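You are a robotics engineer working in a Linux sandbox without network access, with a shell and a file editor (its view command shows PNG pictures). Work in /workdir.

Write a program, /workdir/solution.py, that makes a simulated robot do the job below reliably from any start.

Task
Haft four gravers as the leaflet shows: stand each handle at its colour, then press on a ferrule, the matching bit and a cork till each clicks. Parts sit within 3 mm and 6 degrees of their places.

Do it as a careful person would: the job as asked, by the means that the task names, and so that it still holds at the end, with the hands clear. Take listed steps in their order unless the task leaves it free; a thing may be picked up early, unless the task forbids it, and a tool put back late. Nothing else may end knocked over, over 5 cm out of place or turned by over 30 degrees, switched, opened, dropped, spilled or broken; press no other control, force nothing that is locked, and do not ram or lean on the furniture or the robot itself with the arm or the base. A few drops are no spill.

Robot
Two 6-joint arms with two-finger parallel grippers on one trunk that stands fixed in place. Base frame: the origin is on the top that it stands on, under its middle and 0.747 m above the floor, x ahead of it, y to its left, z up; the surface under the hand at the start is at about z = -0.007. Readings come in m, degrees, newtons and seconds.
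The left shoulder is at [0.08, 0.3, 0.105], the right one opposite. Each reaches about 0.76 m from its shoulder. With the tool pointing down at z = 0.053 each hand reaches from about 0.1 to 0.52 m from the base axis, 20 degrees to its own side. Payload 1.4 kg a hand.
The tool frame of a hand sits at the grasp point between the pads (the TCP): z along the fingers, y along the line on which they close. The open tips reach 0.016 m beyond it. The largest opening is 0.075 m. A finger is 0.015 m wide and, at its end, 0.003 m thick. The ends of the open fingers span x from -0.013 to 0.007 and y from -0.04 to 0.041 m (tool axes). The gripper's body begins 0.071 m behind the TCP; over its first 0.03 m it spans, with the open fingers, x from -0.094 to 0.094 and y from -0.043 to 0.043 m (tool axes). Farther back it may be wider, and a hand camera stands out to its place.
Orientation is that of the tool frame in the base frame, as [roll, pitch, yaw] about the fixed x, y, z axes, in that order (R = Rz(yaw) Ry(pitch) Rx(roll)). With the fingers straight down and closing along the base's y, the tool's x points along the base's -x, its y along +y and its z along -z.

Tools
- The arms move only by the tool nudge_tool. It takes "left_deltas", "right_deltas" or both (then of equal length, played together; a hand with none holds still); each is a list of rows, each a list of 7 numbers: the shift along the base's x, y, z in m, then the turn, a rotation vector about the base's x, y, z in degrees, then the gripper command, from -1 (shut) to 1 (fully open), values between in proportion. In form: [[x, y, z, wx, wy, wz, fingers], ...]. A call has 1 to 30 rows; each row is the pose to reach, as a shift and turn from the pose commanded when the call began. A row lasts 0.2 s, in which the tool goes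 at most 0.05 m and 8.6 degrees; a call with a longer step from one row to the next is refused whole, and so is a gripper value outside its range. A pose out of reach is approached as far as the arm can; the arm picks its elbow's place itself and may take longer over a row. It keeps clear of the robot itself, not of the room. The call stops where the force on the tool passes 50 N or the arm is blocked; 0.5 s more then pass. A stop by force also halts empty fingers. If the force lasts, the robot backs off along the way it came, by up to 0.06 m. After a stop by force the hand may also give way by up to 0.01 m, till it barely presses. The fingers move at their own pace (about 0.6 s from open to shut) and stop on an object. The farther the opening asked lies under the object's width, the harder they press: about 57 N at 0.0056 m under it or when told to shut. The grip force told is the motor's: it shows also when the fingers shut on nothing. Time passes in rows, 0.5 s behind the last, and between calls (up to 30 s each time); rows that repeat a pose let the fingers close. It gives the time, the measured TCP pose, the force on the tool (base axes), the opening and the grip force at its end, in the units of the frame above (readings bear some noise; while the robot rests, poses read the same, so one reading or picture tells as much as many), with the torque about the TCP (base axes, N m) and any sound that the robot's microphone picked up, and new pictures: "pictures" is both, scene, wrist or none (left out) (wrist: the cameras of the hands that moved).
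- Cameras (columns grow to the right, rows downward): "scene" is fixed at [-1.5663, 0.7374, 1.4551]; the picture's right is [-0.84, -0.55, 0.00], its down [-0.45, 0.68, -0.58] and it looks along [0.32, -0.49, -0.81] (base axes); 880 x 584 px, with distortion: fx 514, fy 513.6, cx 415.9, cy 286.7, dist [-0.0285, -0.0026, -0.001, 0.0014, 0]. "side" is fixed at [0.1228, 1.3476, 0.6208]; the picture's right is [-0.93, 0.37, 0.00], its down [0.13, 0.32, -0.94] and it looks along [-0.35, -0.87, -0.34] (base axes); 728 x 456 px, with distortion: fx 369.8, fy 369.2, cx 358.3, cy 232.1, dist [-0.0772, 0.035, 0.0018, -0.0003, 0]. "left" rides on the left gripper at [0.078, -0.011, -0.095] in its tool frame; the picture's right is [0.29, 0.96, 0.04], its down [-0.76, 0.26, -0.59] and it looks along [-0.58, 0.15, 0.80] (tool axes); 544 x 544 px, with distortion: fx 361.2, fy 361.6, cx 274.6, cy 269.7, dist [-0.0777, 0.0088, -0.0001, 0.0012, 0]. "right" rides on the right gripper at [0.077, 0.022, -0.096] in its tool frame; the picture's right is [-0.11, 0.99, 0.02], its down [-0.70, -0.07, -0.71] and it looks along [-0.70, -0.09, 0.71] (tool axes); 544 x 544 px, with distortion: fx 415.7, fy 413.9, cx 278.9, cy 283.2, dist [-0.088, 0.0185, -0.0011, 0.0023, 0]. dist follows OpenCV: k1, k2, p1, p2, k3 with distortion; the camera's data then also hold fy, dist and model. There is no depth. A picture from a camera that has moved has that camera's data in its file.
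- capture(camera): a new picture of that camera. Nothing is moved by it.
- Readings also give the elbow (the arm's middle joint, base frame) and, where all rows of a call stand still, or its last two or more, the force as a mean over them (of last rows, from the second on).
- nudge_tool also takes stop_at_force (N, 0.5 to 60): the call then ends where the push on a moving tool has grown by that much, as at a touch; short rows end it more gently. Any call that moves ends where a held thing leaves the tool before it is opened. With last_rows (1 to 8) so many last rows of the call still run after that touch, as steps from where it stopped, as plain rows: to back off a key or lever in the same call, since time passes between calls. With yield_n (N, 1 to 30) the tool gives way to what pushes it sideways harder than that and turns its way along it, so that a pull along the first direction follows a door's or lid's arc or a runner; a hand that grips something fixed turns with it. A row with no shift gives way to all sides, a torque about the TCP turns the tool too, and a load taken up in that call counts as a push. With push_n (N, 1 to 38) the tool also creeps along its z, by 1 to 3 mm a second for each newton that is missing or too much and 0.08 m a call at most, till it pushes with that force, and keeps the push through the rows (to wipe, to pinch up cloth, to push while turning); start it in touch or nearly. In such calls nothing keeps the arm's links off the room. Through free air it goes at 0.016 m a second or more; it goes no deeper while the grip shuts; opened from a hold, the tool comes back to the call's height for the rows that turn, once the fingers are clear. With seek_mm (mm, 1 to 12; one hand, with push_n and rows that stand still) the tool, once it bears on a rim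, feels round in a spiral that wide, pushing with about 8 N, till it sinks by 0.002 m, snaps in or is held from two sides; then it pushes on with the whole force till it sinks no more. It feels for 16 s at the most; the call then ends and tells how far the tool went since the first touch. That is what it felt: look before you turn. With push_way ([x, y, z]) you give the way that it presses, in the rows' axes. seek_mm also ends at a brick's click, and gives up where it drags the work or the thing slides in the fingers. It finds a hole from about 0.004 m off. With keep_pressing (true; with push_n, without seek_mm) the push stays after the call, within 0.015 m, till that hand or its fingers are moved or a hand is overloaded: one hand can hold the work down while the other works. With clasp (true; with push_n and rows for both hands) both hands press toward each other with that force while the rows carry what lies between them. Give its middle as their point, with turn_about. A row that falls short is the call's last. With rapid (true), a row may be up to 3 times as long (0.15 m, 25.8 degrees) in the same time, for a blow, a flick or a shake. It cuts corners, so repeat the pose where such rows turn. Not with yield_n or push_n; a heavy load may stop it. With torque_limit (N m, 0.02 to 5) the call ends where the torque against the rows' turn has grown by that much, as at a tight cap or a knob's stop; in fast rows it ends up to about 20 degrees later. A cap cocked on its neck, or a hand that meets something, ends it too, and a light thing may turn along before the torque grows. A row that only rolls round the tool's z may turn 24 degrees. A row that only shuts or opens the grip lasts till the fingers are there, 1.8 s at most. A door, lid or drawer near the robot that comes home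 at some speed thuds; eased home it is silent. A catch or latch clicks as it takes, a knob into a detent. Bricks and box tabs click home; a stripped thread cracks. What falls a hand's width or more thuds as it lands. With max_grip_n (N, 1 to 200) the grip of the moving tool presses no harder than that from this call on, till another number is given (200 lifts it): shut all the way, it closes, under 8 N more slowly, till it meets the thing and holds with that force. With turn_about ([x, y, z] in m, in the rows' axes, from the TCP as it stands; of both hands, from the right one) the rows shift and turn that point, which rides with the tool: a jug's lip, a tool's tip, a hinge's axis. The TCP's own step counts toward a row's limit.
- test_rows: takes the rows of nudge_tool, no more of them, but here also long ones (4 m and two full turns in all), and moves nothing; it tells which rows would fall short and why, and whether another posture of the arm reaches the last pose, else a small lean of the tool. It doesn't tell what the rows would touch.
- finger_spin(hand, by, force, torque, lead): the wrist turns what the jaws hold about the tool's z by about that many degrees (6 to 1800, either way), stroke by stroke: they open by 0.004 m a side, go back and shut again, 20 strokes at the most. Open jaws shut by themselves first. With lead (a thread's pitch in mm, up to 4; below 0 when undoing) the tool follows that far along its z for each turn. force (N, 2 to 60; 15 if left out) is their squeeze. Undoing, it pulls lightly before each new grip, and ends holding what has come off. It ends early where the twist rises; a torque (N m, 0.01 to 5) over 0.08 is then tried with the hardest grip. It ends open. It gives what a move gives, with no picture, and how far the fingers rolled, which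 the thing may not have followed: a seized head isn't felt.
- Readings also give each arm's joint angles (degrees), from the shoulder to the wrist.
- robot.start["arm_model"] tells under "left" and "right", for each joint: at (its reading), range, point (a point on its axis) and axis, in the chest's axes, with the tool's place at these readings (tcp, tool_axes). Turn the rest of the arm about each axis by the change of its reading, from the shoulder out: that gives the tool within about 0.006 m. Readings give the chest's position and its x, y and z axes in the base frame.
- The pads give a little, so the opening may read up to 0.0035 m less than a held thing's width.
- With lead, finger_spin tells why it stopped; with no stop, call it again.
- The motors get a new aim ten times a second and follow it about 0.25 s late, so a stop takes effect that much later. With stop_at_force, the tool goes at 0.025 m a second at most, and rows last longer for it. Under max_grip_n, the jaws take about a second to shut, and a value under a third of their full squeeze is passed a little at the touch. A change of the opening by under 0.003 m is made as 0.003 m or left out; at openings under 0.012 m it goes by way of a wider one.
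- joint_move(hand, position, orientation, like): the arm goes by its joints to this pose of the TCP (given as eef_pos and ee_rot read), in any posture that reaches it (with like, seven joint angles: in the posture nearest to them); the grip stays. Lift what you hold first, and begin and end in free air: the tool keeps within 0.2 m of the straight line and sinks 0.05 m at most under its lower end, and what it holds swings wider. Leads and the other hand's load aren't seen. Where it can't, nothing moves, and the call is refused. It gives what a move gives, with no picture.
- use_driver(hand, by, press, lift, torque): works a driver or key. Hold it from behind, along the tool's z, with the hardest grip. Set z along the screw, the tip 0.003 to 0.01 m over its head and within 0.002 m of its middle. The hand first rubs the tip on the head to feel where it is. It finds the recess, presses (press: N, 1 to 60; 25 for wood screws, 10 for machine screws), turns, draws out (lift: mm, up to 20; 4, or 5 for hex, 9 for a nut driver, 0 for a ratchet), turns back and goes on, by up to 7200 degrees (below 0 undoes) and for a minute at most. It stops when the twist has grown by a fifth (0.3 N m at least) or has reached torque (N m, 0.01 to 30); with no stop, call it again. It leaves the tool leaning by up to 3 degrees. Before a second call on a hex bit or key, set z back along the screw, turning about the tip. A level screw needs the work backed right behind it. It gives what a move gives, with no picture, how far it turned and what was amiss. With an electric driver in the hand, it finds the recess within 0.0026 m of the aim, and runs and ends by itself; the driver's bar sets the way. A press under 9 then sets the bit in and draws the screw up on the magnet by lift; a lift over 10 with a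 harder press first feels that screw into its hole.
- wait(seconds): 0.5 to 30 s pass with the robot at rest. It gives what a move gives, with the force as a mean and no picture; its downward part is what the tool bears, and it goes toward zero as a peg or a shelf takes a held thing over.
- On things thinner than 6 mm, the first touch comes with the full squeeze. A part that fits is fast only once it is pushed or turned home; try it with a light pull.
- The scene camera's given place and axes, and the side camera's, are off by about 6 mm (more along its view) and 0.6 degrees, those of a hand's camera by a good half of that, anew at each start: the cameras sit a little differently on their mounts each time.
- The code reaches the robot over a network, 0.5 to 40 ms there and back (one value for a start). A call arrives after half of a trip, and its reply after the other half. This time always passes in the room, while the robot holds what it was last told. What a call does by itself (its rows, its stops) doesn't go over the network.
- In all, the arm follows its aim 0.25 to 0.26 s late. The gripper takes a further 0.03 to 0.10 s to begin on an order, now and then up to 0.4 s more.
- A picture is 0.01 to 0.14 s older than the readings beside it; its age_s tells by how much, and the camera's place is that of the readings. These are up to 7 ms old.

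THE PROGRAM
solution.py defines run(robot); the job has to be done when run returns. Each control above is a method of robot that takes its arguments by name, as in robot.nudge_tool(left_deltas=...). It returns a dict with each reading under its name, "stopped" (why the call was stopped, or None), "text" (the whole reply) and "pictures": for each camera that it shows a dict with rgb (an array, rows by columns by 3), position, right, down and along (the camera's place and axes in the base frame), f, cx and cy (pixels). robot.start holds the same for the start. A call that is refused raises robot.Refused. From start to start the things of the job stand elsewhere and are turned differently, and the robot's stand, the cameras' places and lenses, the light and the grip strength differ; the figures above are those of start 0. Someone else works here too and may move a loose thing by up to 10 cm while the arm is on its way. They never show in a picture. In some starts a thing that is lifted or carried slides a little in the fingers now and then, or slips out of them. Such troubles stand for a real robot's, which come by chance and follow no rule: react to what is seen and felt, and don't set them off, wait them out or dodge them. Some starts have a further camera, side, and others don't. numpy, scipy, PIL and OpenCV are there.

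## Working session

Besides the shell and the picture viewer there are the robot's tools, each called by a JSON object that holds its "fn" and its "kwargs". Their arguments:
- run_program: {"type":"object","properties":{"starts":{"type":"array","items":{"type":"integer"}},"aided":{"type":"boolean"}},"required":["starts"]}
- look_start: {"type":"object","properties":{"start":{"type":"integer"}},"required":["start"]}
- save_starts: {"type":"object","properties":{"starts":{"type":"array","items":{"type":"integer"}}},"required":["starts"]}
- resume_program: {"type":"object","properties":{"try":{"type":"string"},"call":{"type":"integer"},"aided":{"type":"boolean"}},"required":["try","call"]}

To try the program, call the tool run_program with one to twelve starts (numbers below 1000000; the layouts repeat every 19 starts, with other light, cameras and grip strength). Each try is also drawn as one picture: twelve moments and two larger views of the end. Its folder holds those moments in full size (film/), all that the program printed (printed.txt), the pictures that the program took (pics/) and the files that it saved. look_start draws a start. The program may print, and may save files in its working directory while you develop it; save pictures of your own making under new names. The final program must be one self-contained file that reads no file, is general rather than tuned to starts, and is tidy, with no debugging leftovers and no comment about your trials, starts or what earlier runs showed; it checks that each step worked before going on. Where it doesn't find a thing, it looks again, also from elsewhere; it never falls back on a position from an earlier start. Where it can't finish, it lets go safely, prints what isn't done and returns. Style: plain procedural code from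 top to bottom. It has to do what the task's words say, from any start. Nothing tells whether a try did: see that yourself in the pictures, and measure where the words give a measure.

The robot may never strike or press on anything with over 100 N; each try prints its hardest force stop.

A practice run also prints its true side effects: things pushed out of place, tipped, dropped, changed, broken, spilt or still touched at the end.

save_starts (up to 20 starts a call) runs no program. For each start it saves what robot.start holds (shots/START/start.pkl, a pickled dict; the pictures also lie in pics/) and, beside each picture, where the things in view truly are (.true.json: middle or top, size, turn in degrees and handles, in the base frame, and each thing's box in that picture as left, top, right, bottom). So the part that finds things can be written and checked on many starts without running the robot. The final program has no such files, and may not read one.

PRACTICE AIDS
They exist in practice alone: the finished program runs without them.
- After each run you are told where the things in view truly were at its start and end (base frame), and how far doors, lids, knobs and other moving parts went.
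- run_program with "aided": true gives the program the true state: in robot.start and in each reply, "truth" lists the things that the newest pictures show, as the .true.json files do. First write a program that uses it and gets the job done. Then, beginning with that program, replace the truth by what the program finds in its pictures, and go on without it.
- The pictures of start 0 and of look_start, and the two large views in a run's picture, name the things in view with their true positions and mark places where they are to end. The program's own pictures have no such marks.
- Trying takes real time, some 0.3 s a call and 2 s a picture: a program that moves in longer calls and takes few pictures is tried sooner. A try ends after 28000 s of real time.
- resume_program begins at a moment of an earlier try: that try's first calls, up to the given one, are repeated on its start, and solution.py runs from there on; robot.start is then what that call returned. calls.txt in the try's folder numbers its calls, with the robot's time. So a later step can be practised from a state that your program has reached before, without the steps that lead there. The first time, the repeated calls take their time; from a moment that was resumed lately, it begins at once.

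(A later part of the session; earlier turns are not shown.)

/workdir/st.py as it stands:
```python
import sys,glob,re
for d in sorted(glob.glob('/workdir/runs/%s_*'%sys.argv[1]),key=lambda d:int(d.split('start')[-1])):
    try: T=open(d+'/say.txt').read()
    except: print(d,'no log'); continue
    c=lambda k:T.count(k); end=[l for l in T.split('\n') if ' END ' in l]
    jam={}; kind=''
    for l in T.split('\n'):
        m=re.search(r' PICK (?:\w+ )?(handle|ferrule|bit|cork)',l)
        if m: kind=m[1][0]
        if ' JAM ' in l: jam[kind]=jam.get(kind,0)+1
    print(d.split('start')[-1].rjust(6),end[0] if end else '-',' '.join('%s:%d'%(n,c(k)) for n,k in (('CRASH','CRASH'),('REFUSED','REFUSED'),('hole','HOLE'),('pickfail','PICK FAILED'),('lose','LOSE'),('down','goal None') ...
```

```bash
cd /workdir && cat src/p4_find.py
```

```text
# ---------------------------------------------------------------- finding things

def likeness(colours, name):
    logs = np.log(colours + 8)
    hue = np.array(HUES[name], np.float32)
    return np.exp(-0.5 * (((logs[..., ::2] - logs[..., 1:2] - hue[:2]) / hue[2:]) ** 2).sum(-1))


def colours_at(views, points, screens=(), known=()):
    """The colour of each point in each view, and how much that view counts for it.

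    It does not count where one of the screens hides the point, or where it shows a known solid.
    """
    colours = np.zeros((len(views),) + points.shape, np.float32)
    weights = np.zeros(colours.shape[:-1], np.float32)
    for view, colour, weight in zip(views, colours, weights):
        pixels, eye = project(view, points), view["camera"][:3, 3]
        seen = in_picture(view, pixels)
        seen[seen] = ~behind_fingers(view, points[seen], 2.5 * MM)
        seen[seen] = ~hidden_by(screens, eye, points[seen]) & ~hidden_by(known, eye, points[seen], 2.5 * MM, 3)
        colour[seen] = sample(cv2.blur(view["image"], (3, 3)), pixels[seen])
        weight[seen] = np.minimum(1, 0.28 / np.linalg.norm(points[seen] - eye, axis=1)) ** 4
    return colours, weights / (weights.sum(0) + 0.2)


def rebalance(hand, views, gain):
    job[hand]["gain"] *= gain
    for view in views:
        view["image"] *= gain


def balance_on_fingers(hand, views):
    """Take the camera's colour cast out: the fingers are grey."""
    z, side = combinations(np.linspace(-35, -5, 40) * MM, [1, -1])
    colours = []
    for view in views:
        y = side * (view["width"] + np.interp(z, FINGER_Z, FINGER_THICK)) / 2
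        colours.append(sample(view["image"], project(dict(view, camera=job[hand]["mount"]), np.c_[0 * z + FINGER_FRONT, y, z])))
    grey = np.vstack(colours).mean(0)
    rebalance(hand, views, grey.mean() / grey)


def balance_on_holder(hand, views):
    """Bring both cameras to the same colours and brightness: the holder's top is grey."""
    x, y = combinations(np.linspace(-25, 25, 20), SOCKET_PITCH * np.arange(-1, 2))
    colours, weights = colours_at(views, carry(job["holder"], np.c_[x, y, 0 * x + HOLDER_TOP] * job["mm"]))
    if weights.any():
        rebalance(hand, views, HOLDER_GREY / np.median(colours[weights > 0], 0))


def match_rectangle(views, hue, height, xs, half_y):
    """The level pose at which a rectangle best covers a patch of this hue."""
    colours, weights = colours_at(views, TABLE + height * UP)
    votes = (weights * (np.minimum(likeness(colours, hue), 0.6) - 0.25)).sum(0)
    patch = np.stack(np.mgrid[-115:116, -115:116, :1], -1)[:, :, 0] * CELL
    best = (-np.inf, None)
    for yaw in np.arange(-60, 61, 2) * DEG:
        x, y, _ = np.moveaxis(patch @ turn(yaw * UP), -1, 0)
        beyond = np.maximum(np.maximum(xs[0] - x, x - xs[1]), np.abs(y) - half_y)
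        score = cv2.filter2D(votes, -1, 2.0 * (beyond < 0) - (beyond < 0.025), borderType=cv2.BORDER_CONSTANT)
        if score.max() > best[0]:
            best = (score.max(), frame(TABLE.reshape(-1, 3)[score.argmax()] + height * UP, turn(yaw * UP)))
    return best[1]


def find_holder(views):
    mm, solids = job["mm"], other_solids(*sum(job["stacks"], []))
    guess = match_rectangle(views, "grey", job["board"][2, 3] + HOLDER_TOP * mm, np.array(HOLDER_X) * mm, HOLDER_HALF_Y * mm)
    for pose in (shifted(guess, -HOLDER_TOP * mm * UP), job["holder"]):
        fit = fit_edges(pose, level_spread(6 * MM, 3 * DEG), lambda at: [visible_edges(view, holder_edges(at), solids) for view in views])
        if fit["found"] > 120 and fit["share"] > LEAST_SHARE:
            move_fixture("holder", fit["pose"])
            job["holder_known"] = True
            break
    return job["holder_known"]


def read_tabs(views):
    tabs = np.c_[np.full(4, (HOLDER_X[0] + TAB_X) / 2), socket_y(np.arange(4)), np.full(4, HOLDER_TOP)]
    colours, weights = colours_at(views, carry(job["holder"], tabs * job["mm"]))
    votes = np.stack([(weights * likeness(colours, colour)).sum(0) for colour in COLOURS], 1)
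    job["sockets"] = [COLOURS[index] for index in linear_sum_assignment(-np.sqrt(votes))[1]]


def find_leaflet(views):
    guess = match_rectangle(views, "grey", table_height() + LEAFLET_LIFT, (0, 1), LEAFLET_HALF)
    guess = guess @ frame([0, 0, 0], turn([0, -LEAFLET_SLOPE, 0]))
    fits = [fit_edges(guess @ frame([0, aside, 0]), spread([5 * MM, 15 * MM, 1e-5], [1e-4, 1e-4, 2 * DEG]),
                      lambda at: [visible_edges(view, leaflet_edges(at), []) for view in views]) for aside in (0, -0.04, 0.04)]
    job["leaflet"] = max(fits, key=lambda fit: fit["found"])["pose"]


def fit_board(views, guess):
    """Fit the board, the parts' size and both arms' errors to the views. Gives how many edge points agree."""
    job.update(board=guess, mm=MM)
    for hand in SIDE:
        job[hand]["errors"] = np.zeros((6, 6))
    for adrift in ("board", "board", None):
        job.update(adrift=adrift, doubt=arm_doubt(*SIDE))
        doubt_anew(0, np.diag([0.02, 0.02, 0.007, 1e-5, 1e-5, 0.06, 0.025]) ** 2)
        waiting = sorted(views, key=lambda view: -in_sight(view, board_edges()[:, :3]).sum())
        for least in (160, 110, 60):
            waiting = [view for view in waiting if not locate(view, least=least)]
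    return sum(view["found"] for view in views if view["located"])


def calibrate(views):
    """Find the board, the parts' size, both arms' errors, the holder and the leaflet from the first views."""
    own = {hand: [view for view in views if view["hand"] == hand] for hand in SIDE}
    for hand in SIDE:
        job[hand]["mount"] = fit_mount(job[hand]["mount"], own[hand])["pose"]
        balance_on_fingers(hand, own[hand])
    for view in views:
        view["camera"] = true_tool(view["hand"], view["joints"]) @ job[view["hand"]]["mount"]
    felt = match_rectangle(views, "felt", 5 * MM, np.array([-1, 1]) * FELT_HALF[0] * MM, FELT_HALF[1] * MM)
    guesses = [felt @ frame([0, aside, 0]) for aside in (0, -0.025, -0.05, 0.025)]
    fit_board(views, max(guesses, key=lambda guess: fit_board(views, guess)))
    job.update(adrift="holder", holder=job["board"])
    doubt_anew(0, np.zeros((7, 7)))
    located = [view for view in views if view["located"]]
    if any(sum(view["hand"] == hand for view in located) < 2 for hand in SIDE) or not find_holder(located):
        return False
    for hand in SIDE:
        balance_on_holder(hand, own[hand])
    read_tabs(located)
    find_leaflet(located)
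    return True


def nearest_views(views, point, count):
    seeing = [view for view in views if in_sight(view, point[None])[0]]
    return sorted(seeing, key=lambda view: np.linalg.norm(view["camera"][:3, 3] - point) - 0.06 * view["located"])[:count]


def blurred(values, weights, size):
    both = cv2.GaussianBlur(np.dstack([values * weights, weights]).astype(np.float32), (0, 0), size / CELL)
    return both[..., 0] / (both[..., 1] + 1e-3)


def hue_patches(part, colours, weights):
    seen = weights.sum(0)
    votes = (weights * likeness(colours, part["colour"] or part["kind"])).sum(0)
    return blurred(votes, seen + 0.1, 0.7 * radius_of(part["kind"])) - blurred(votes, seen, 1.4 * radius_of(part["kind"]))


def bright_patches(colours, weights):
    """Round patches that are brighter than the ground, as the corks are."""
    brightness = np.log(colours @ np.float32([0.7, 0.3, 0]) + 20)
    votes = sum(weight * (layer - blurred(layer, weight > 0, 20 * MM)) for layer, weight in zip(brightness, weights))
    (xx, xy), (_, yy) = (np.gradient(slope) for slope in np.gradient(blurred(votes, np.ones(votes.shape), 5 * MM)))
    return -2.5 * (xx + yy + np.hypot(xx - yy, 2 * xy))


def over_ground(points, height):
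    """The points that high over what a part would rest on; a standing handle or bit reaches down to the felt."""
    ground = ground_height(points, fixed_solids()[:2 if height > 22 * job["mm"] else 4])
    return points * [1, 1, 0] + (ground + height)[..., None] * UP


def likely_spots(part, views, heights, count):
    """Where the part may be, best first, going by what shows at these heights over the ground."""
    tabs = box_solid(job["holder"], [(HOLDER_X[0], TAB_X), (-HOLDER_HALF_Y, HOLDER_HALF_Y), (10, HOLDER_TOP)], job["mm"])
    _, _, rack, holder, *known = fixed_solids() + other_solids()
    known += {"cork": [rack, holder], "ferrule": [rack, tabs]}.get(part["kind"], [tabs])
    layers = [colours_at(views, over_ground(TABLE, height), [rack, holder], known) for height in heights]
    score = np.max([bright_patches(*shown) if part["kind"] == "cork" else hue_patches(part, *shown) for shown in layers], 0)
    spots = []
    while len(spots) < count and score.max() > 0.03:
        spots.append(TABLE.reshape(-1, 3)[score.argmax()])
        score[np.linalg.norm(TABLE - spots[-1], axis=-1) < 13 * MM] = 0
    return spots


def ways_to_lie(kind):
    """Standing, lying and leaning: how high a part's colour is, and where its axis may point."""
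    band = SHAPES[kind]["band"]
    level = np.arange(0, 360, 18) * DEG if band else np.arange(0, 180, 22.5) * DEG
    level = np.c_[np.cos(level), np.sin(level), 0 * level]
    slopes = (-0.25, 0.25) if band else (-0.8, -0.35, 0.35, 0.8)
    return [(np.mean(band) * job["mm"] if band else 0.8 * length_of(kind), [UP]), (radius_of(kind), level),
            (radius_of(kind) + 5 * MM, np.vstack([level + slope * UP for slope in slopes]))]


def examine(part, spot, ways, views):
    """The best fit of the part with its colour over this spot."""
    kind, band = part["kind"], SHAPES[part["kind"]]["band"]
    best = dict(share=0, found=0)
    for (height, axes), handicap in zip(ways, (0, 0, 0.08)):
        middle = over_ground(spot, height)
        for axis in axes if best["share"] < SURE_SHARE else []:
            fit = dict(pose=frame(middle, axes_along(axis)))
            if band or axis[2] > 0.9:
                fit["pose"] = shifted(fit["pose"], middle - point_on(kind, fit["pose"], ways[0][0] / job["mm"]))
            covariance = spread(np.array([0.45, 0.45, 0]) * radius_of(kind) + 2 * MM * UP, (1.5 if axis[2] > 0.9 else 7) * DEG)
            for narrowing in (1, 2, 8):
                fit = fit_part(part, fit["pose"], covariance / narrowing, views)
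                if fit["share"] < max(0.25, 0.7 * best["share"]):
                    break
            if fit["found"] > 90 and fit["share"] - handicap > best["share"] and can_rest(part, fit["pose"]):
                best = dict(fit, share=fit["share"] - handicap)
    return best


def hole_evidence(part, views):
    """Above zero if the views put the cork's hole in its foot, below zero if in its top."""
    pose, evidence = part["pose"], 0.0
    solids = fixed_solids() + other_solids(part)
    for end in (-1, 1):
        rings = [circle_edges(end * length_of("cork") / 2 * UP, radius * job["mm"], 16)[:, :3] for radius in (1, 2.2, 4.7, 6)]
        rings = carry(pose, np.reshape(rings, (2, -1, 3)))
        for view in views:
            ray = view["camera"][:3, 3] - rings[0, 0]
            facing = end * unit(ray) @ pose[:3, 2]
            shown = in_sight(view, rings) & ~hidden_by(solids, view["camera"][:3, 3], rings, MM)
            if facing > 0.25 and shown[0].all() and shown[1].mean() > 0.6:
                middle, ring = sample(view["image"], project(view, rings)).sum(-1)
                darkness = np.log(np.percentile(ring[shown[1]], 20) / np.percentile(middle, 12))
                evidence -= end * np.clip(darkness / 0.07 - 1, -1, 2) * (facing * 0.3 / np.linalg.norm(ray)) ** 2
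    return evidence


def orient_cork(part, views):
    part["hole"] += hole_evidence(part, views)
    if part["hole"] < 0:
        part.update(pose=frame(part["pose"][:3, 3], axes_along(-part["pose"][:3, 2])), hole=-part["hole"])


def find_parts(views, leniency=0.0):
    """Look in the views for the parts whose place is not known."""
    for count, needed in ((1, SURE_SHARE), (3, LEAST_SHARE - leniency)):
        for name in dict.fromkeys(name_of(part) for part in job["parts"] if part["pose"] is None):
            missing = [part for part in job["parts"] if part["pose"] is None and name_of(part) == name]
            ways = ways_to_lie(missing[0]["kind"])[:count]
            for spot in likely_spots(missing[0], views, [height for height, _ in ways[:2]], len(missing) + (6 if name == "cork" else 3)):
                if missing and distances(other_solids(), over_ground(spot, 8 * MM), MM) > 0:
                    fit = examine(missing[0], spot, ways, nearest_views(views, over_ground(spot, 15 * MM), 5))
                    if fit["share"] > needed and distances(other_solids(), fit["pose"][:3, 3], MM) > 0:
                        missing[0].update(pose=frame(fit["pose"][:3, 3], axes_along(fit["pose"][:3, 2])), hole=0.0)
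                        if name == "cork":
                            orient_cork(missing[0], views)
                        missing.pop(0)


def name_of(part):
    return f"{part['colour']} {part['kind']}" if part["colour"] else part["kind"]
```

{"fn": "run_program", "kwargs": {"starts": [26,28,30,31,33,34,36,39,40,41,42,43]}}

```text
start 26: the program ran to its end; ended at 1109 s after 625 calls; force stops 0; side effects: none; picture: runs/016_start26/film.png
truly, at the start (base frame, m): red banded handle middle [0.298, 0.14, 0.039], turned -76.0 degrees; blue banded handle middle [0.228, 0.083, 0.039], turned 9.0 degrees; green banded handle middle [0.349, 0.153, 0.039], turned -76.0 degrees; yellow banded handle middle [0.247, 0.127, 0.039], turned -76.0 degrees; red banded bit middle [0.342, -0.24, 0.054], turned -76.0 degrees; cork guard middle [0.378, 0.114, 0.013], turned 173.0 degrees; blue banded bit middle [0.443, -0.215, 0.054], turned -38.0 degrees; cork guard middle [0.332, 0.097, 0.013], turned -122.0 degrees; green banded bit middle [0.291, -0.253, 0.054], turned -137.0 degrees; cork guard middle [0.479, -0.177, 0.002], turned -155.0 degrees; yellow banded bit middle [0.392, -0.228, 0.054], turned 15.0 degrees; cork guard middle [0.471, -0.015, 0.002], turned 109.0 degrees; graver parts board middle [0.32, -0.05, 0.01], turned -76.0 degrees; iron hafting holder middle [0.32, -0.05, 0.018], turned -76.0 degrees; graver leaflet middle [0.594, 0.027, 0.127], turned -74.0 degrees; red bell box middle [0.342, 0.389, -0.226], turned -76.0 degrees
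truly, at the end (base frame, m): red banded handle middle [0.305, 0.027, 0.046], turned -120.0 degrees; blue banded handle middle [0.318, -0.023, 0.046], turned 27.0 degrees; green banded handle middle [0.331, -0.074, 0.046], turned -106.0 degrees; yellow banded handle middle [0.344, -0.125, 0.046], turned -91.0 degrees; brass ferrule middle [0.331, -0.074, 0.074], turned -46.0 degrees; red banded bit middle [0.305, 0.027, 0.108], turned 14.0 degrees; cork guard middle [0.344, -0.125, 0.148], turned -103.0 degrees; blue banded bit middle [0.318, -0.023, 0.108], turned 93.0 degrees; cork guard middle [0.331, -0.074, 0.148], turned 166.0 degrees; brass ferrule middle [0.305, 0.027, 0.074], turned -61.0 degrees; green banded bit middle [0.331, -0.074, 0.108], turned -108.0 degrees; cork guard middle [0.318, -0.023, 0.148], turned 166.0 degrees; brass ferrule middle [0.344, -0.125, 0.074], turned -16.0 degrees; yellow banded bit middle [0.344, -0.125, 0.108], turned 105.0 degrees; cork guard middle [0.305, 0.027, 0.148], turned -134.0 degrees; graver parts board middle [0.32, -0.05, 0.01], turned -76.0 degrees
All four gravers are hafted.

start 28: the program ran to its end; ended at 986 s after 547 calls; force stops 0; side effects: none; picture: runs/016_start28/film.png
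truly, at the start (base frame, m): red banded handle middle [0.295, 0.251, 0.045], turned -86.0 degrees; blue banded handle middle [0.187, 0.205, 0.045], turned -60.0 degrees; green banded handle middle [0.349, 0.256, 0.045], turned -86.0 degrees; yellow banded handle middle [0.24, 0.247, 0.045], turned -86.0 degrees; red banded bit middle [0.193, -0.163, 0.058], turned -66.0 degrees; cork guard middle [0.37, 0.202, 0.018], turned 82.0 degrees; brass ferrule middle [0.201, 0.072, 0.016], turned -86.0 degrees; blue banded bit middle [0.27, -0.151, 0.061], turned -4.0 degrees; cork guard middle [0.332, 0.184, 0.018], turned -177.0 degrees; green banded bit middle [0.38, -0.142, 0.061], turned -54.0 degrees; cork guard middle [0.432, -0.034, 0.007], turned -15.0 degrees; yellow banded bit middle [0.325, -0.147, 0.061], turned -86.0 degrees; cork guard middle [0.416, -0.217, 0.007], turned -133.0 degrees; iron hafting holder middle [0.283, 0.05, 0.023], turned -86.0 degrees; graver leaflet middle [0.57, 0.046, 0.131], turned -87.0 degrees; graver parts board middle [0.283, 0.05, 0.015], turned -86.0 degrees
truly, at the end (base frame, m): red banded handle middle [0.281, 0.133, 0.053], turned -100.0 degrees; blue banded handle middle [0.285, 0.078, 0.053], turned -120.0 degrees; green banded handle middle [0.289, 0.023, 0.053], turned -115.0 degrees; yellow banded handle middle [0.294, -0.032, 0.053], turned -131.0 degrees; brass ferrule middle [0.281, 0.133, 0.082], turned -102.0 degrees; red banded bit middle [0.281, 0.133, 0.118], turned 11.0 degrees; cork guard middle [0.285, 0.078, 0.16], turned -144.0 degrees; brass ferrule middle [0.285, 0.078, 0.082], turned -101.0 degrees; blue banded bit middle [0.285, 0.078, 0.118], turned 56.0 degrees; cork guard middle [0.281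, 0.133, 0.16], turned 174.0 degrees; brass ferrule middle [0.289, 0.023, 0.082], turned -101.0 degrees; green banded bit middle [0.29, 0.023, 0.118], turned -10.0 degrees; cork guard middle [0.29, 0.022, 0.16], turned 30.0 degrees; yellow banded bit middle [0.294, -0.032, 0.118], turned -24.0 degrees; cork guard middle [0.294, -0.031, 0.16], turned -74.0 degrees; iron hafting holder middle [0.283, 0.05, 0.023], turned -86.0 degrees
All four gravers are hafted.

start 30: the program ran to its end; ended at 1231 s after 668 calls; force stops 0; side effects: none; picture: runs/016_start30/film.png
truly, at the start (base frame, m): red banded handle middle [0.272, 0.222, 0.045], turned -94.0 degrees; blue banded handle middle [0.165, 0.229, 0.045], turned -94.0 degrees; green banded handle middle [0.324, 0.173, 0.045], turned 174.0 degrees; yellow banded handle middle [0.219, 0.226, 0.045], turned -94.0 degrees; brass ferrule middle [0.178, 0.127, 0.017], turned -167.0 degrees; red banded bit middle [0.194, -0.163, 0.061], turned -127.0 degrees; cork guard middle [0.24, 0.177, 0.019], turned -158.0 degrees; blue banded bit middle [0.301, -0.17, 0.061], turned -94.0 degrees; cork guard middle [0.334, 0.12, 0.019], turned -160.0 degrees; brass ferrule middle [0.153, 0.008, 0.017], turned -94.0 degrees; green banded bit middle [0.147, -0.14, 0.06], turned -81.0 degrees; cork guard middle [0.32, -0.255, 0.008], turned -150.0 degrees; yellow banded bit middle [0.247, -0.166, 0.061], turned -94.0 degrees; graver leaflet middle [0.514, 0.087, 0.132], turned -95.0 degrees; iron hafting holder middle [0.233, 0.03, 0.024], turned -94.0 degrees; graver parts board middle [0.233, 0.03, 0.016], turned -94.0 degrees
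truly, at the end (base frame, m): red banded handle middle [0.244, 0.109, 0.053], turned -138.0 degrees; blue banded handle middle [0.239, 0.056, 0.053], turned 177.0 degrees; green banded handle middle [0.236, 0.002, 0.053], turned 130.0 degrees; yellow banded handle middle [0.233, -0.051, 0.053], turned -139.0 degrees; brass ferrule middle [0.236, 0.002, 0.081], turned -121.0 degrees; red banded bit middle [0.244, 0.109, 0.117], turned -65.0 degrees; cork guard middle [0.24, 0.056, 0.157], turned 163.0 degrees; brass ferrule middle [0.244, 0.109, 0.081], turned -62.0 degrees; blue banded bit middle [0.239, 0.056, 0.116], turned -5.0 degrees; cork guard middle [0.244, 0.109, 0.157], turned 71.0 degrees; green banded bit middle [0.237, 0.002, 0.116], turned 149.0 degrees; cork guard middle [0.233, -0.051, 0.157], turned -92.0 degrees; brass ferrule middle [0.239, 0.056, 0.081], turned -65.0 degrees; yellow banded bit middle [0.233, -0.051, 0.117], turned -49.0 degrees; cork guard middle [0.237, 0.002, 0.157], turned -156.0 degrees; iron hafting holder middle [0.233, 0.029, 0.024], turned -94.0 degrees
All four gravers are hafted.

start 31: the program ran to its end; ended at 1225 s after 674 calls; force stops 0; side effects: none; picture: runs/016_start31/film.png
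truly, at the start (base frame, m): red banded handle middle [0.366, 0.126, 0.04], turned -92.0 degrees; blue banded handle middle [0.19, 0.186, 0.028], turned -67.0 degrees; green banded handle middle [0.43, 0.041, 0.04], turned 127.0 degrees; yellow banded handle middle [0.312, 0.128, 0.04], turned -92.0 degrees; red banded bit middle [0.298, -0.263, 0.055], turned 113.0 degrees; cork guard middle [0.337, 0.074, 0.014], turned -67.0 degrees; blue banded bit middle [0.352, -0.265, 0.055], turned -40.0 degrees; cork guard middle [0.416, -0.045, 0.017], turned -92.0 degrees; green banded bit middle [0.405, -0.267, 0.055], turned -26.0 degrees; cork guard middle [0.484, -0.14, 0.002], turned -160.0 degrees; yellow banded bit middle [0.244, -0.261, 0.055], turned 137.0 degrees; cork guard middle [0.47, -0.101, 0.002], turned -174.0 degrees; graver parts board middle [0.332, -0.069, 0.01], turned -92.0 degrees; iron hafting holder middle [0.332, -0.069, 0.018], turned -92.0 degrees; graver leaflet middle [0.624, -0.098, 0.126], turned -93.0 degrees; red bell box middle [0.477, 0.346, -0.227], turned -92.0 degrees
truly, at the end (base frame, m): red banded handle middle [0.341, 0.011, 0.047], turned -108.0 degrees; blue banded handle middle [0.338, -0.043, 0.047], turned -98.0 degrees; green banded handle middle [0.336, -0.096, 0.047], turned -127.0 degrees; yellow banded handle middle [0.335, -0.15, 0.047], turned -107.0 degrees; red banded bit middle [0.341, 0.011, 0.111], turned 94.0 degrees; cork guard middle [0.341, 0.011, 0.152], turned 60.0 degrees; blue banded bit middle [0.338, -0.043, 0.111], turned 4.0 degrees; cork guard middle [0.335, -0.15, 0.152], turned -125.0 degrees; brass ferrule middle [0.335, -0.15, 0.076], turned -30.0 degrees; green banded bit middle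 [0.336, -0.096, 0.111], turned -23.0 degrees; cork guard middle [0.338, -0.043, 0.152], turned 92.0 degrees; brass ferrule middle [0.336, -0.096, 0.076], turned -29.0 degrees; yellow banded bit middle [0.335, -0.15, 0.111], turned 108.0 degrees; cork guard middle [0.336, -0.096, 0.152], turned -108.0 degrees; graver parts board middle [0.332, -0.069, 0.01], turned -92.0 degrees; iron hafting holder middle [0.332, -0.069, 0.018], turned -92.0 degrees
All four gravers are hafted.

start 33: the program ran to its end; ended at 1132 s after 663 calls; force stops 0; side effects: none; picture: runs/016_start33/film.png
truly, at the start (base frame, m): red banded handle middle [0.342, 0.121, 0.043], turned -88.0 degrees; blue banded handle middle [0.178, 0.112, 0.031], turned -88.0 degrees; green banded handle middle [0.393, 0.067, 0.043], turned -27.0 degrees; yellow banded handle middle [0.289, 0.119, 0.043], turned -88.0 degrees; brass ferrule middle [0.243, 0.003, 0.015], turned -88.0 degrees; red banded bit middle [0.247, -0.289, 0.055], turned 44.0 degrees; cork guard middle [0.402, 0.01, 0.021], turned -88.0 degrees; brass ferrule middle [0.245, -0.05, 0.015], turned -88.0 degrees; blue banded bit middle [0.305, -0.267, 0.058], turned -77.0 degrees; brass ferrule middle [0.248, -0.103, 0.015], turned -88.0 degrees; green banded bit middle [0.411, -0.262, 0.058], turned -142.0 degrees; cork guard middle [0.471, -0.213, 0.006], turned -119.0 degrees; yellow banded bit middle [0.358, -0.264, 0.058], turned -149.0 degrees; cork guard middle [0.436, -0.338, 0.006], turned 132.0 degrees; graver parts board middle [0.324, -0.073, 0.014], turned -88.0 degrees; iron hafting holder middle [0.324, -0.073, 0.022], turned -88.0 degrees
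truly, at the end (base frame, m): red banded handle middle [0.325, 0.007, 0.051], turned -102.0 degrees; blue banded handle middle [0.327, -0.047, 0.051], turned -104.0 degrees; green banded handle middle [0.33, -0.099, 0.051], turned -42.0 degrees; yellow banded handle middle [0.332, -0.152, 0.051], turned -115.0 degrees; red banded bit middle [0.325, 0.007, 0.113], turned 104.0 degrees; cork guard middle [0.332, -0.152, 0.154], turned -118.0 degrees; brass ferrule middle [0.325, 0.007, 0.078], turned -57.0 degrees; blue banded bit middle [0.327, -0.047, 0.113], turned 12.0 degrees; cork guard middle [0.327, -0.047, 0.154], turned -64.0 degrees; brass ferrule middle [0.33, -0.099, 0.078], turned -59.0 degrees; green banded bit middle [0.33, -0.099, 0.113], turned -113.0 degrees; cork guard middle [0.325, 0.006, 0.154], turned -149.0 degrees; brass ferrule middle [0.332, -0.152, 0.078], turned -101.0 degrees; yellow banded bit middle [0.332, -0.152, 0.113], turned -134.0 degrees; cork guard middle [0.33, -0.099, 0.154], turned 179.0 degrees; graver parts board middle [0.324, -0.073, 0.014], turned -88.0 degrees
All four gravers are hafted.

start 34: the program ran to its end; ended at 990 s after 537 calls; force stops 0; side effects: none; picture: runs/016_start34/film.png
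truly, at the start (base frame, m): red banded handle middle [0.393, 0.136, 0.041], turned 1.0 degrees; blue banded handle middle [0.141, 0.205, 0.029], turned 90.0 degrees; green banded handle middle [0.328, 0.142, 0.041], turned -123.0 degrees; yellow banded handle middle [0.254, 0.16, 0.041], turned -86.0 degrees; red banded bit middle [0.356, -0.185, 0.056], turned -1.0 degrees; cork guard middle [0.248, 0.114, 0.016], turned -124.0 degrees; blue banded bit middle [0.304, -0.19, 0.056], turned -111.0 degrees; cork guard middle [0.392, 0.033, 0.019], turned -85.0 degrees; green banded bit middle [0.253, -0.194, 0.056], turned 69.0 degrees; cork guard middle [0.409, -0.264, 0.004], turned -25.0 degrees; yellow banded bit middle [0.408, -0.181, 0.056], turned 146.0 degrees; cork guard middle [0.472, -0.034, 0.004], turned 135.0 degrees; graver leaflet middle [0.609, -0.071, 0.129], turned -82.0 degrees; graver parts board middle [0.315, 0.0, 0.012], turned -85.0 degrees; iron hafting holder middle [0.315, 0.0, 0.02], turned -85.0 degrees; teal lamp box middle [0.417, 0.33, -0.232], turned -85.0 degrees
truly, at the end (base frame, m): red banded handle middle [0.312, 0.077, 0.048], turned -29.0 degrees; blue banded handle middle [0.317, 0.027, 0.048], turned 121.0 degrees; green banded handle middle [0.321, -0.025, 0.048], turned -139.0 degrees; yellow banded handle middle [0.325, -0.077, 0.048], turned -116.0 degrees; red banded bit middle [0.313, 0.077, 0.109], turned -46.0 degrees; cork guard middle [0.322, -0.026, 0.149], turned 59.0 degrees; blue banded bit middle [0.317, 0.026, 0.109], turned -112.0 degrees; cork guard middle [0.313, 0.078, 0.149], turned -114.0 degrees; brass ferrule middle [0.321, -0.025, 0.075], turned -70.0 degrees; green banded bit middle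 [0.322, -0.025, 0.11], turned 53.0 degrees; cork guard middle [0.326, -0.077, 0.149], turned 164.0 degrees; brass ferrule middle [0.325, -0.077, 0.075], turned -116.0 degrees; yellow banded bit middle [0.326, -0.077, 0.109], turned 160.0 degrees; cork guard middle [0.318, 0.026, 0.149], turned 108.0 degrees; label feeder middle [0.3, 0.37, -0.224], turned -85.0 degrees; iron hafting holder middle [0.315, 0.0, 0.02], turned -85.0 degrees
All four gravers are hafted.

start 36: the program ran to its end; ended at 1254 s after 750 calls; force stops 0; side effects: none; picture: runs/016_start36/film.png
truly, at the start (base frame, m): red banded handle middle [0.331, 0.159, 0.036], turned 126.0 degrees; blue banded handle middle [0.208, 0.126, 0.036], turned -21.0 degrees; green banded handle middle [0.358, 0.212, 0.036], turned -80.0 degrees; yellow banded handle middle [0.254, 0.194, 0.036], turned -80.0 degrees; red banded bit middle [0.427, -0.165, 0.051], turned 69.0 degrees; cork guard middle [0.278, 0.15, 0.01], turned 149.0 degrees; brass ferrule middle [0.234, 0.022, 0.008], turned -80.0 degrees; blue banded bit middle [0.271, -0.193, 0.051], turned 120.0 degrees; cork guard middle [0.359, 0.275, -0.001], turned 141.0 degrees; green banded bit middle [0.364, -0.196, 0.048], turned -4.0 degrees; cork guard middle [0.454, -0.002, -0.001], turned -78.0 degrees; yellow banded bit middle [0.323, -0.184, 0.051], turned 153.0 degrees; cork guard middle [0.466, -0.114, -0.001], turned 17.0 degrees; graver leaflet middle [0.616, -0.075, 0.123], turned -80.0 degrees; iron hafting holder middle [0.315, 0.01, 0.015], turned -80.0 degrees; graver parts board middle [0.315, 0.01, 0.007], turned -80.0 degrees
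truly, at the end (base frame, m): red banded handle middle [0.305, 0.089, 0.043], turned 113.0 degrees; blue banded handle middle [0.314, 0.037, 0.043], turned -50.0 degrees; green banded handle middle [0.324, -0.015, 0.043], turned -111.0 degrees; yellow banded handle middle [0.334, -0.067, 0.043], turned -97.0 degrees; red banded bit middle [0.305, 0.089, 0.106], turned 39.0 degrees; cork guard middle [0.314, 0.037, 0.146], turned -177.0 degrees; brass ferrule middle [0.314, 0.037, 0.071], turned -64.0 degrees; blue banded bit middle [0.314, 0.037, 0.106], turned 91.0 degrees; cork guard middle [0.324, -0.015, 0.146], turned 2.0 degrees; green banded bit middle [0.324, -0.015, 0.106], turned -35.0 degrees; cork guard middle [0.305, 0.089, 0.146], turned -166.0 degrees; yellow banded bit middle [0.334, -0.067, 0.106], turned -136.0 degrees; cork guard middle [0.335, -0.067, 0.146], turned -2.0 degrees; iron hafting holder middle [0.315, 0.01, 0.015], turned -80.0 degrees; graver parts board middle [0.315, 0.01, 0.007], turned -80.0 degrees; red bell box middle [0.367, 0.446, -0.23], turned -80.0 degrees
All four gravers are hafted.

start 39: the program ran to its end; ended at 925 s after 518 calls; force stops 0; side effects: none; picture: runs/016_start39/film.png
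truly, at the start (base frame, m): red banded handle middle [0.295, 0.151, 0.041], turned -77.0 degrees; blue banded handle middle [0.238, 0.072, 0.041], turned 100.0 degrees; green banded handle middle [0.346, 0.163, 0.041], turned -77.0 degrees; yellow banded handle middle [0.244, 0.139, 0.041], turned -77.0 degrees; red banded bit middle [0.328, -0.23, 0.056], turned -77.0 degrees; cork guard middle [0.406, 0.115, 0.005], turned 13.0 degrees; blue banded bit middle [0.43, -0.207, 0.056], turned -77.0 degrees; cork guard middle [0.29, 0.099, 0.016], turned 92.0 degrees; green banded bit middle [0.278, -0.241, 0.056], turned 8.0 degrees; cork guard middle [0.486, -0.264, 0.005], turned -28.0 degrees; yellow banded bit middle [0.383, -0.24, 0.054], turned 74.0 degrees; cork guard middle [0.443, -0.052, 0.005], turned 175.0 degrees; graver parts board middle [0.312, -0.039, 0.012], turned -77.0 degrees; iron hafting holder middle [0.312, -0.039, 0.02], turned -77.0 degrees; graver leaflet middle [0.569, -0.031, 0.129], turned -77.0 degrees; address label middle [0.219, 0.319, -0.186], turned -77.0 degrees
truly, at the end (base frame, m): red banded handle middle [0.299, 0.038, 0.049], turned -122.0 degrees; blue banded handle middle [0.31, -0.013, 0.049], turned 87.0 degrees; green banded handle middle [0.322, -0.064, 0.049], turned -92.0 degrees; yellow banded handle middle [0.334, -0.115, 0.049], turned -93.0 degrees; red banded bit middle [0.299, 0.038, 0.111], turned -107.0 degrees; cork guard middle [0.323, -0.064, 0.15], turned 51.0 degrees; blue banded bit middle [0.31, -0.013, 0.11], turned -32.0 degrees; cork guard middle [0.334, -0.115, 0.151], turned 43.0 degrees; green banded bit middle [0.322, -0.064, 0.11], turned 53.0 degrees; cork guard middle [0.31, -0.013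, 0.15], turned 165.0 degrees; yellow banded bit middle [0.334, -0.115, 0.111], turned 89.0 degrees; cork guard middle [0.299, 0.038, 0.15], turned 90.0 degrees; address label middle [0.219, 0.319, -0.186], turned -77.0 degrees; graver parts board middle [0.312, -0.04, 0.012], turned -77.0 degrees; iron hafting holder middle [0.312, -0.04, 0.02], turned -77.0 degrees; label feeder middle [0.245, 0.325, -0.224], turned -77.0 degrees
truly, parts that move: brown carton left top flap turns from 90 (shut) to 0 (open) degrees: 0 at the start, 0 to 0 on the way, 0 at the end; brown carton left wall turns from 90 (shut) to 0 (open) degrees: 2 at the start, 2 to 2 on the way, 2 at the end
All four gravers are hafted.

start 40: the program ran to its end; ended at 905 s after 534 calls; force stops 0; side effects: none; picture: runs/016_start40/film.png
truly, at the start (base frame, m): red banded handle middle [0.344, 0.122, 0.04], turned 41.0 degrees; blue banded handle middle [0.199, 0.195, 0.04], turned -86.0 degrees; green banded handle middle [0.351, 0.206, 0.04], turned -86.0 degrees; yellow banded handle middle [0.25, 0.199, 0.04], turned -86.0 degrees; brass ferrule middle [0.209, 0.087, 0.013], turned -86.0 degrees; red banded bit middle [0.276, -0.17, 0.054], turned 13.0 degrees; cork guard middle [0.284, 0.159, 0.015], turned 116.0 degrees; brass ferrule middle [0.213, 0.036, 0.013], turned -86.0 degrees; blue banded bit middle [0.33, -0.19, 0.052], turned -46.0 degrees; brass ferrule middle [0.216, -0.014, 0.013], turned -86.0 degrees; green banded bit middle [0.225, -0.174, 0.054], turned 34.0 degrees; cork guard middle [0.369, -0.004, 0.018], turned -86.0 degrees; brass ferrule middle [0.22, -0.065, 0.013], turned -86.0 degrees; yellow banded bit middle [0.378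, -0.163, 0.054], turned 137.0 degrees; iron hafting holder middle [0.288, 0.016, 0.019], turned -86.0 degrees; graver leaflet middle [0.565, -0.025, 0.129], turned -85.0 degrees
truly, at the end (base frame, m): red banded handle middle [0.288, 0.092, 0.047], turned 26.0 degrees; brass ferrule middle [0.288, 0.092, 0.074], turned -56.0 degrees; red banded bit middle [0.288, 0.092, 0.107], turned -17.0 degrees; blue banded bit middle [0.291, 0.042, 0.107], turned -30.0 degrees; cork guard middle [0.291, 0.042, 0.146], turned 159.0 degrees; green banded bit middle [0.295, -0.009, 0.107], turned 19.0 degrees; cork guard middle [0.288, 0.092, 0.146], turned -68.0 degrees; yellow banded bit middle [0.299, -0.06, 0.107], turned 105.0 degrees; iron hafting holder middle [0.289, 0.016, 0.019], turned -86.0 degrees; label feeder middle [0.278, 0.386, -0.224], turned -86.0 degrees; graver parts board middle [0.288, 0.016, 0.011], turned -86.0 degrees; red bell box middle [0.388, 0.444, -0.224], turned -86.0 degrees; red tape gun middle [0.381, -0.363, -0.233], turned -1.0 degrees; order board middle [0.347, 0.391, -0.268], turned -86.0 degrees
All four gravers are hafted.

start 41: the program ran to its end; ended at 1491 s after 790 calls; force stops 1, the hardest at 54 N; side effects: hg block is still touched; hg cork2 is still touched; picture: runs/016_start41/film.png
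truly, at the start (base frame, m): red banded handle middle [0.273, 0.117, 0.04], turned -87.0 degrees; blue banded handle middle [0.168, 0.111, 0.04], turned -87.0 degrees; green banded handle middle [0.355, 0.079, 0.04], turned 19.0 degrees; yellow banded handle middle [0.22, 0.114, 0.04], turned -87.0 degrees; red banded bit middle [0.242, -0.266, 0.055], turned -32.0 degrees; cork guard middle [0.334, 0.009, 0.018], turned -87.0 degrees; blue banded bit middle [0.347, -0.26, 0.055], turned -87.0 degrees; cork guard middle [0.272, 0.068, 0.015], turned 79.0 degrees; green banded bit middle [0.295, -0.263, 0.055], turned -35.0 degrees; yellow banded bit middle [0.167, -0.268, 0.053], turned 159.0 degrees; cork guard middle [0.364, -0.066, 0.015], turned -179.0 degrees; graver parts board middle [0.257, -0.074, 0.011], turned -87.0 degrees; iron hafting holder middle [0.257, -0.074, 0.019], turned -87.0 degrees; graver leaflet middle [0.532, -0.045, 0.128], turned -90.0 degrees; red bell box middle [0.363, 0.353, -0.225], turned -87.0 degrees; purple incense box middle [0.451, 0.308, -0.245], turned -87.0 degrees
truly, at the end (base frame, m): red banded handle middle [0.258, 0.005, 0.048], turned -101.0 degrees; blue banded handle middle [0.261, -0.047, 0.048], turned -71.0 degrees; green banded handle middle [0.264, -0.099, 0.048], turned 4.0 degrees; yellow banded handle middle [0.268, -0.152, 0.048], turned -103.0 degrees; red banded bit middle [0.258, 0.005, 0.11], turned 30.0 degrees; cork guard middle [0.258, 0.005, 0.15], turned -71.0 degrees; brass ferrule middle [0.261, -0.047, 0.075], turned -115.0 degrees; blue banded bit middle [0.261, -0.047, 0.11], turned 109.0 degrees; cork guard middle [0.264, -0.099, 0.15], turned 21.0 degrees; brass ferrule middle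 [0.264, -0.099, 0.075], turned -87.0 degrees; green banded bit middle [0.264, -0.099, 0.11], turned 9.0 degrees; cork guard middle [0.244, -0.135, 0.044], turned -157.0 degrees; brass ferrule middle [0.268, -0.152, 0.075], turned -59.0 degrees; yellow banded bit middle [0.268, -0.152, 0.11], turned 116.0 degrees; cork guard middle [0.261, -0.047, 0.15], turned 160.0 degrees; graver parts board middle [0.258, -0.074, 0.011], turned -87.0 degrees
Not home: cork

start 42: the program ran to its end; ended at 1154 s after 653 calls; force stops 0; side effects: none; picture: runs/016_start42/film.png
truly, at the start (base frame, m): red banded handle middle [0.242, 0.2, 0.038], turned 156.0 degrees; blue banded handle middle [0.348, 0.2, 0.038], turned -101.0 degrees; green banded handle middle [0.429, 0.35, 0.007], turned -33.0 degrees; yellow banded handle middle [0.299, 0.249, 0.038], turned -101.0 degrees; red banded bit middle [0.278, -0.147, 0.052], turned 1.0 degrees; cork guard middle [0.382, 0.121, 0.016], turned -101.0 degrees; blue banded bit middle [0.328, -0.139, 0.053], turned -101.0 degrees; cork guard middle [0.371, 0.07, 0.016], turned -101.0 degrees; green banded bit middle [0.176, -0.109, 0.053], turned -156.0 degrees; yellow banded bit middle [0.226, -0.119, 0.053], turned -89.0 degrees; cork guard middle [0.395, -0.118, 0.002], turned 171.0 degrees; graver leaflet middle [0.542, -0.095, 0.126], turned -101.0 degrees; iron hafting holder middle [0.288, 0.06, 0.017], turned -101.0 degrees; graver parts board middle [0.288, 0.06, 0.009], turned -101.0 degrees; label feeder middle [0.376, 0.42, -0.227], turned -101.0 degrees; red bell box middle [0.497, 0.447, -0.227], turned -101.0 degrees
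truly, at the end (base frame, m): red banded handle middle [0.309, 0.135, 0.045], turned 155.0 degrees; blue banded handle middle [0.299, 0.084, 0.045], turned -130.0 degrees; green banded handle middle [0.288, 0.034, 0.045], turned -92.0 degrees; yellow banded handle middle [0.278, -0.017, 0.045], turned -146.0 degrees; brass ferrule middle [0.299, 0.084, 0.072], turned -56.0 degrees; red banded bit middle [0.309, 0.135, 0.106], turned 30.0 degrees; cork guard middle [0.309, 0.135, 0.146], turned -56.0 degrees; brass ferrule middle [0.309, 0.135, 0.072], turned -72.0 degrees; blue banded bit middle [0.299, 0.084, 0.106], turned -41.0 degrees; cork guard middle [0.299, 0.084, 0.146], turned -70.0 degrees; green banded bit middle [0.288, 0.034, 0.106], turned -95.0 degrees; cork guard middle [0.278, -0.017, 0.146], turned -75.0 degrees; brass ferrule middle [0.288, 0.034, 0.072], turned -70.0 degrees; yellow banded bit middle [0.278, -0.017, 0.106], turned -43.0 degrees; cork guard middle [0.289, 0.034, 0.146], turned -179.0 degrees; iron hafting holder middle [0.289, 0.06, 0.017], turned -101.0 degrees
All four gravers are hafted.

start 43: the program ran to its end; ended at 966 s after 556 calls; force stops 0; side effects: none; picture: runs/016_start43/film.png
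truly, at the start (base frame, m): red banded handle middle [0.361, 0.185, 0.035], turned -96.0 degrees; blue banded handle middle [0.258, 0.195, 0.035], turned -96.0 degrees; green banded handle middle [0.386, 0.127, 0.035], turned 59.0 degrees; yellow banded handle middle [0.31, 0.19, 0.035], turned -96.0 degrees; brass ferrule middle [0.241, 0.109, 0.007], turned 169.0 degrees; red banded bit middle [0.272, -0.185, 0.05], turned -141.0 degrees; cork guard middle [0.404, 0.069, 0.013], turned -96.0 degrees; brass ferrule middle [0.244, 0.033, 0.007], turned -96.0 degrees; blue banded bit middle [0.375, -0.196, 0.05], turned 153.0 degrees; cork guard middle [0.399, 0.017, 0.013], turned -96.0 degrees; brass ferrule middle [0.239, -0.018, 0.007], turned -96.0 degrees; green banded bit middle [0.22, -0.18, 0.05], turned -27.0 degrees; cork guard middle [0.361, -0.259, -0.002], turned -37.0 degrees; brass ferrule middle [0.234, -0.07, 0.007], turned -96.0 degrees; yellow banded bit middle [0.323, -0.19, 0.05], turned -96.0 degrees; cork guard middle [0.427, -0.233, -0.002], turned -87.0 degrees
truly, at the end (base frame, m): red banded handle middle [0.329, 0.077, 0.042], turned -127.0 degrees; blue banded handle middle [0.324, 0.025, 0.042], turned -126.0 degrees; green banded handle middle [0.319, -0.026, 0.042], turned 29.0 degrees; yellow banded handle middle [0.314, -0.078, 0.042], turned -126.0 degrees; brass ferrule middle [0.329, 0.077, 0.069], turned -162.0 degrees; red banded bit middle [0.329, 0.077, 0.103], turned -172.0 degrees; cork guard middle [0.329, 0.077, 0.143], turned -96.0 degrees; brass ferrule middle [0.324, 0.025, 0.069], turned -66.0 degrees; blue banded bit middle [0.324, 0.025, 0.103], turned 167.0 degrees; cork guard middle [0.319, -0.026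, 0.143], turned -4.0 degrees; brass ferrule middle [0.319, -0.026, 0.069], turned -65.0 degrees; green banded bit middle [0.319, -0.026, 0.103], turned -57.0 degrees; cork guard middle [0.314, -0.078, 0.143], turned 162.0 degrees; brass ferrule middle [0.314, -0.078, 0.069], turned -78.0 degrees; yellow banded bit middle [0.314, -0.078, 0.103], turned -67.0 degrees; cork guard middle [0.324, 0.025, 0.143], turned 163.0 degrees
All four gravers are hafted.
```

```bash
cd /workdir && python st.py 016 && grep -n "PICK\|LOSE\|thud\|stopped\|left the tool\|goal\|NO \|FAILED\|found\|SEARCH" runs/016_start41/say.txt | tail -70 | cut -c1-220
```

```text
    26 625 END 1108.8 [4, 4, 4, 4] cpu 117 hole:1 lose:1 thud:1 slip:1 stop:1 jam {'f': 6, 'b': 2, 'c': 1}
    28 547 END 986.0 [4, 4, 4, 4] cpu 109 hole:3 pickfail:1 lose:3 down:1 slip:1 stop:1 jam {}
    30 668 END 1231.3 [4, 4, 4, 4] cpu 149 hole:2 lose:6 down:3 jam {'f': 5, 'b': 3}
    31 674 END 1224.5 [4, 4, 4, 4] cpu 123 hole:2 lose:4 down:3 slip:1 stop:1 jam {'f': 5}
    33 663 END 1131.7 [4, 4, 4, 4] cpu 101 hole:3 lose:2 down:2 jam {'f': 8}
    34 537 END 989.5 [4, 4, 4, 4] cpu 117 hole:2 lose:1 down:1 jam {}
    36 750 END 1253.7 [4, 4, 4, 4] cpu 116 hole:2 lose:1 down:1 jam {'f': 1, 'c': 18}
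    39 518 END 924.7 [4, 4, 4, 4] cpu 96 hole:3 lose:1 down:1 early:1 jam {}
    40 534 END 905.4 [4, 4, 4, 4] cpu 73 hole:1 stop:1 jam {'f': 1}
    41 790 END 1491.0 [4, 4, 4, 3] cpu 220 hole:3 lose:9 down:13 thud:1 slip:2 stop:3 oor:9 noroute:5 reachf:1 jam {'h': 1, 'f': 1, 'b': 2, 'c': 4}
    42 653 END 1153.9 [4, 4, 4, 4] cpu 119 hole:2 lose:4 down:3 jam {'f': 2, 'c': 5}
    43 556 END 965.6 [4, 4, 4, 4] cpu 78 hole:3 lose:1 slip:1 stop:1 jam {'f': 3}
152:294 LOSE cork [-71 -50   8]
153:295 SEARCH ['ferrule', 'cork'] True
156:300   found cork [-71 -50   8] [ 188. -134.   19.] [-0. -1.  0.] 0.1
160:302   found ferrule [-108  122    6] [148.  37.  16.] [ 0. -0.  1.] 
162:302 PICK ferrule [-108  122    6] right cost 3.5 phi 12 z(77,13) y-0.0 [18.3  6.4] t 541.2 plan 1s
168:311  goal 0 cost 1.5 phi 11 z(45,11) y-0.0
178:332 PICK green bit [  26 -190   48] right cost 0.7 phi 12 z(-1,12) y-0.0 [ 8.8 21.1] t 590.5 plan 6s
184:340  goal 2 cost 0.5 phi 10 z(44,10) y-0.0
194:361 PICK blue bit [  79 -190   48] right cost 0.8 phi 12 z(-1,12) y0.0 [ 8.8 21.1] t 639.3 plan 2s
200:370  goal 1 cost 0.6 phi 11 z(44,11) y-0.0
201:371    !! ['stopped in row 7 (right hand): the held thing left the tool; the commanded pose is now the measured one']
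202:371 LOSE blue bit [ 76 -59 170]
203:372 SEARCH ['blue bit'] True
206:377   found blue bit [  64 -108    5] [ 323. -189.   15.] [-1.  -0.2 -0.1] 
208:377 PICK yellow bit [-102 -188   47] right cost 3.1 phi -0 z(168,1) y-0.0 [ 8.6 19.7] t 673.1 plan 2s
214:386  goal 3 cost 1.9 phi -2 z(106,2) y-0.0
224:409 PICK red bit [ -26 -190   48] right cost 0.9 phi 12 z(-15,12) y0.0 [11.2 16.7] t 725.4 plan 1s
230:418  goal 0 cost 0.7 phi 7 z(44,7) y-0.0
244:443 PICK blue bit [  64 -108    5] right cost 12.7 phi -84 z(11,11) y-0.0 [11.2 13.3] t 783.0 plan 4s
250:451  goal None cost 12.2 phi -83 z(44,7) y-0.0
251:459 LOSE blue bit [-24 172   7]
252:460 SEARCH ['blue bit'] True
255:464   found blue bit [ -2 191   6] [253. 109.  16.] [ 0.7  0.7 -0. ] 
257:464 PICK blue bit [ -2 191   6] right cost 14.2 phi 132 z(44,39) y0.0 [11.2  7.9] t 832.1 plan 6s
263:472  goal None cost 12.8 phi 136 z(90,46) y-0.0
264:479 LOSE blue bit [-70  51   7]
265:480 SEARCH ['blue bit'] True
268:485   found blue bit [-71  24   6] [187. -59.  17.] [-0. -1. -0.] 
270:485 PICK blue bit [-71  24   6] left cost 12.6 phi 108 z(-91,17) y-0.0 [11.2 11.8] t 889.2 plan 6s
276:494  goal None cost 11.5 phi 105 z(-139,15) y0.0
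277:504 LOSE blue bit [-24 171   7]
278:505 SEARCH ['blue bit'] True
281:510   found blue bit [-26 171   6] [229.  88.  17.] [-0.7 -0.7  0. ] 
283:510 PICK blue bit [-26 171   6] left cost 6.2 phi 60 z(44,29) y0.0 [ 8.6 11.3] t 951.7 plan 0s
289:520  goal 1 cost 4.5 phi 59 z(-2,59) y-0.0
306:560 PICK cork [81 78 11] left cost 1.6 phi 24 z(-57,24) y0.0 [16.  13.8] t 1038.8 plan 2s
312:570  goal 0 cost 1.3 phi 26 z(-44,26) y0.0
322:590 PICK cork [-71 -49   8] right cost 5.5 phi -60 z(90,29) y-0.0 [16.  12.3] t 1088.4 plan 1s
328:600  goal 3 cost 3.9 phi -60 z(74,60) y0.0
329:601    !! ['heard: thud', 'stopped in row 16 (right hand): the held thing left the tool; the commanded pose is now the measured one']
330:601 LOSE cork [-87  31 215]
331:602 SEARCH ['cork'] True
334:607   found cork [-94  62   8] [163. -22.  19.] [-0.2  1.   0.1] 0.3
339:610 PICK cork [107   2   8] left cost 6.2 phi -48 z(-108,43) y-0.0 [16.  13.8] t 1139.8 plan 1s
345:622  goal 1 cost 5.0 phi -43 z(1,43) y-0.0
355:651 PICK cork [-94  63   8] left cost 6.4 phi -60 z(-78,23) y-0.0 [16.  12.3] t 1203.0 plan 1s
361:660  goal 2 cost 6.9 phi -65 z(-0,65) y0.0
372:685 PICK cork [130 -59  -3] left cost 15.6 phi 150 z(-94,30) y1.0 [22.8  8. ] t 1272.3 plan 7s
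378:704  goal None cost 10.0 phi 27 z(-45,45) y1.0
379:713 LOSE cork [-23 172   9]
380:714 SEARCH ['cork'] True
383:718   found cork [-28 171   8] [227.  88.  18.] [0.7 0.7 0. ] 0.0
390:723 PICK cork [-28 171   8] left cost 6.0 phi 60 z(-133,29) y-0.0 [16.  11.3] t 1361.3 plan 0s
396:732  goal 3 cost 4.1 phi 57 z(-13,57) y0.0
415:780    !! ['stops so far: 1, the hardest at 54 N', 'stopped in row 7 (left hand): the force on the tool passed its limit at 54 N (the readings are from after the ']
424:785   REACH FAILED [ 77.9  62.1  33.4  88.1 137.   33.5]
425:785  goal 3 cost 7.9 phi 80 z(-28,80) y-0.0
428:786  goal 3 cost 9.2 phi 80 z(2,80) y-0.0
429:786   NO ROUTE l [] [82.9434084879562, 39.598328787123286, 57.750978293244366, 66.41755417581723, 170.5933043486214, 69.55418512085635]
430:786  goal None cost 11.9 phi 80 z(-144,10) y-0.0
431:786   NO ROUTE l [] [32.895728503390316, 6.709602732974537, 114.03294918783115, 68.61295003015664, 81.8159733457009, 80.14380836340968]
432:786  goal None cost 12.3 phi 80 z(-14,19) y-0.0
435:787  goal None cost 12.5 phi 80 z(171,10) y-0.0
436:787   NO ROUTE l [] [39.10310769160256, 17.768238250858534, 100.45263621921251, 76.04447806003958, 85.88980770761468, 41.19794026650224]
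437:787  goal None cost 12.7 phi 80 z(-3,35) y-0.0
440:788  goal None cost 13.4 phi 80 z(-113,37) y-0.0
441:788   NO ROUTE l [] [17.24168344621828, 4.559248247285076, 128.3101735288715, 56.32019924602794, 54.23535165134691, 65.51836441778634]
442:788  goal None cost 14.2 phi 80 z(42,35) y-0.0
445:789  goal None cost 14.5 phi 80 z(54,17) y-0.0
448:790   NO ROUTE l [] [-20.0, -12.0, 106.0, 76.0, 90.0, 0.0]
```

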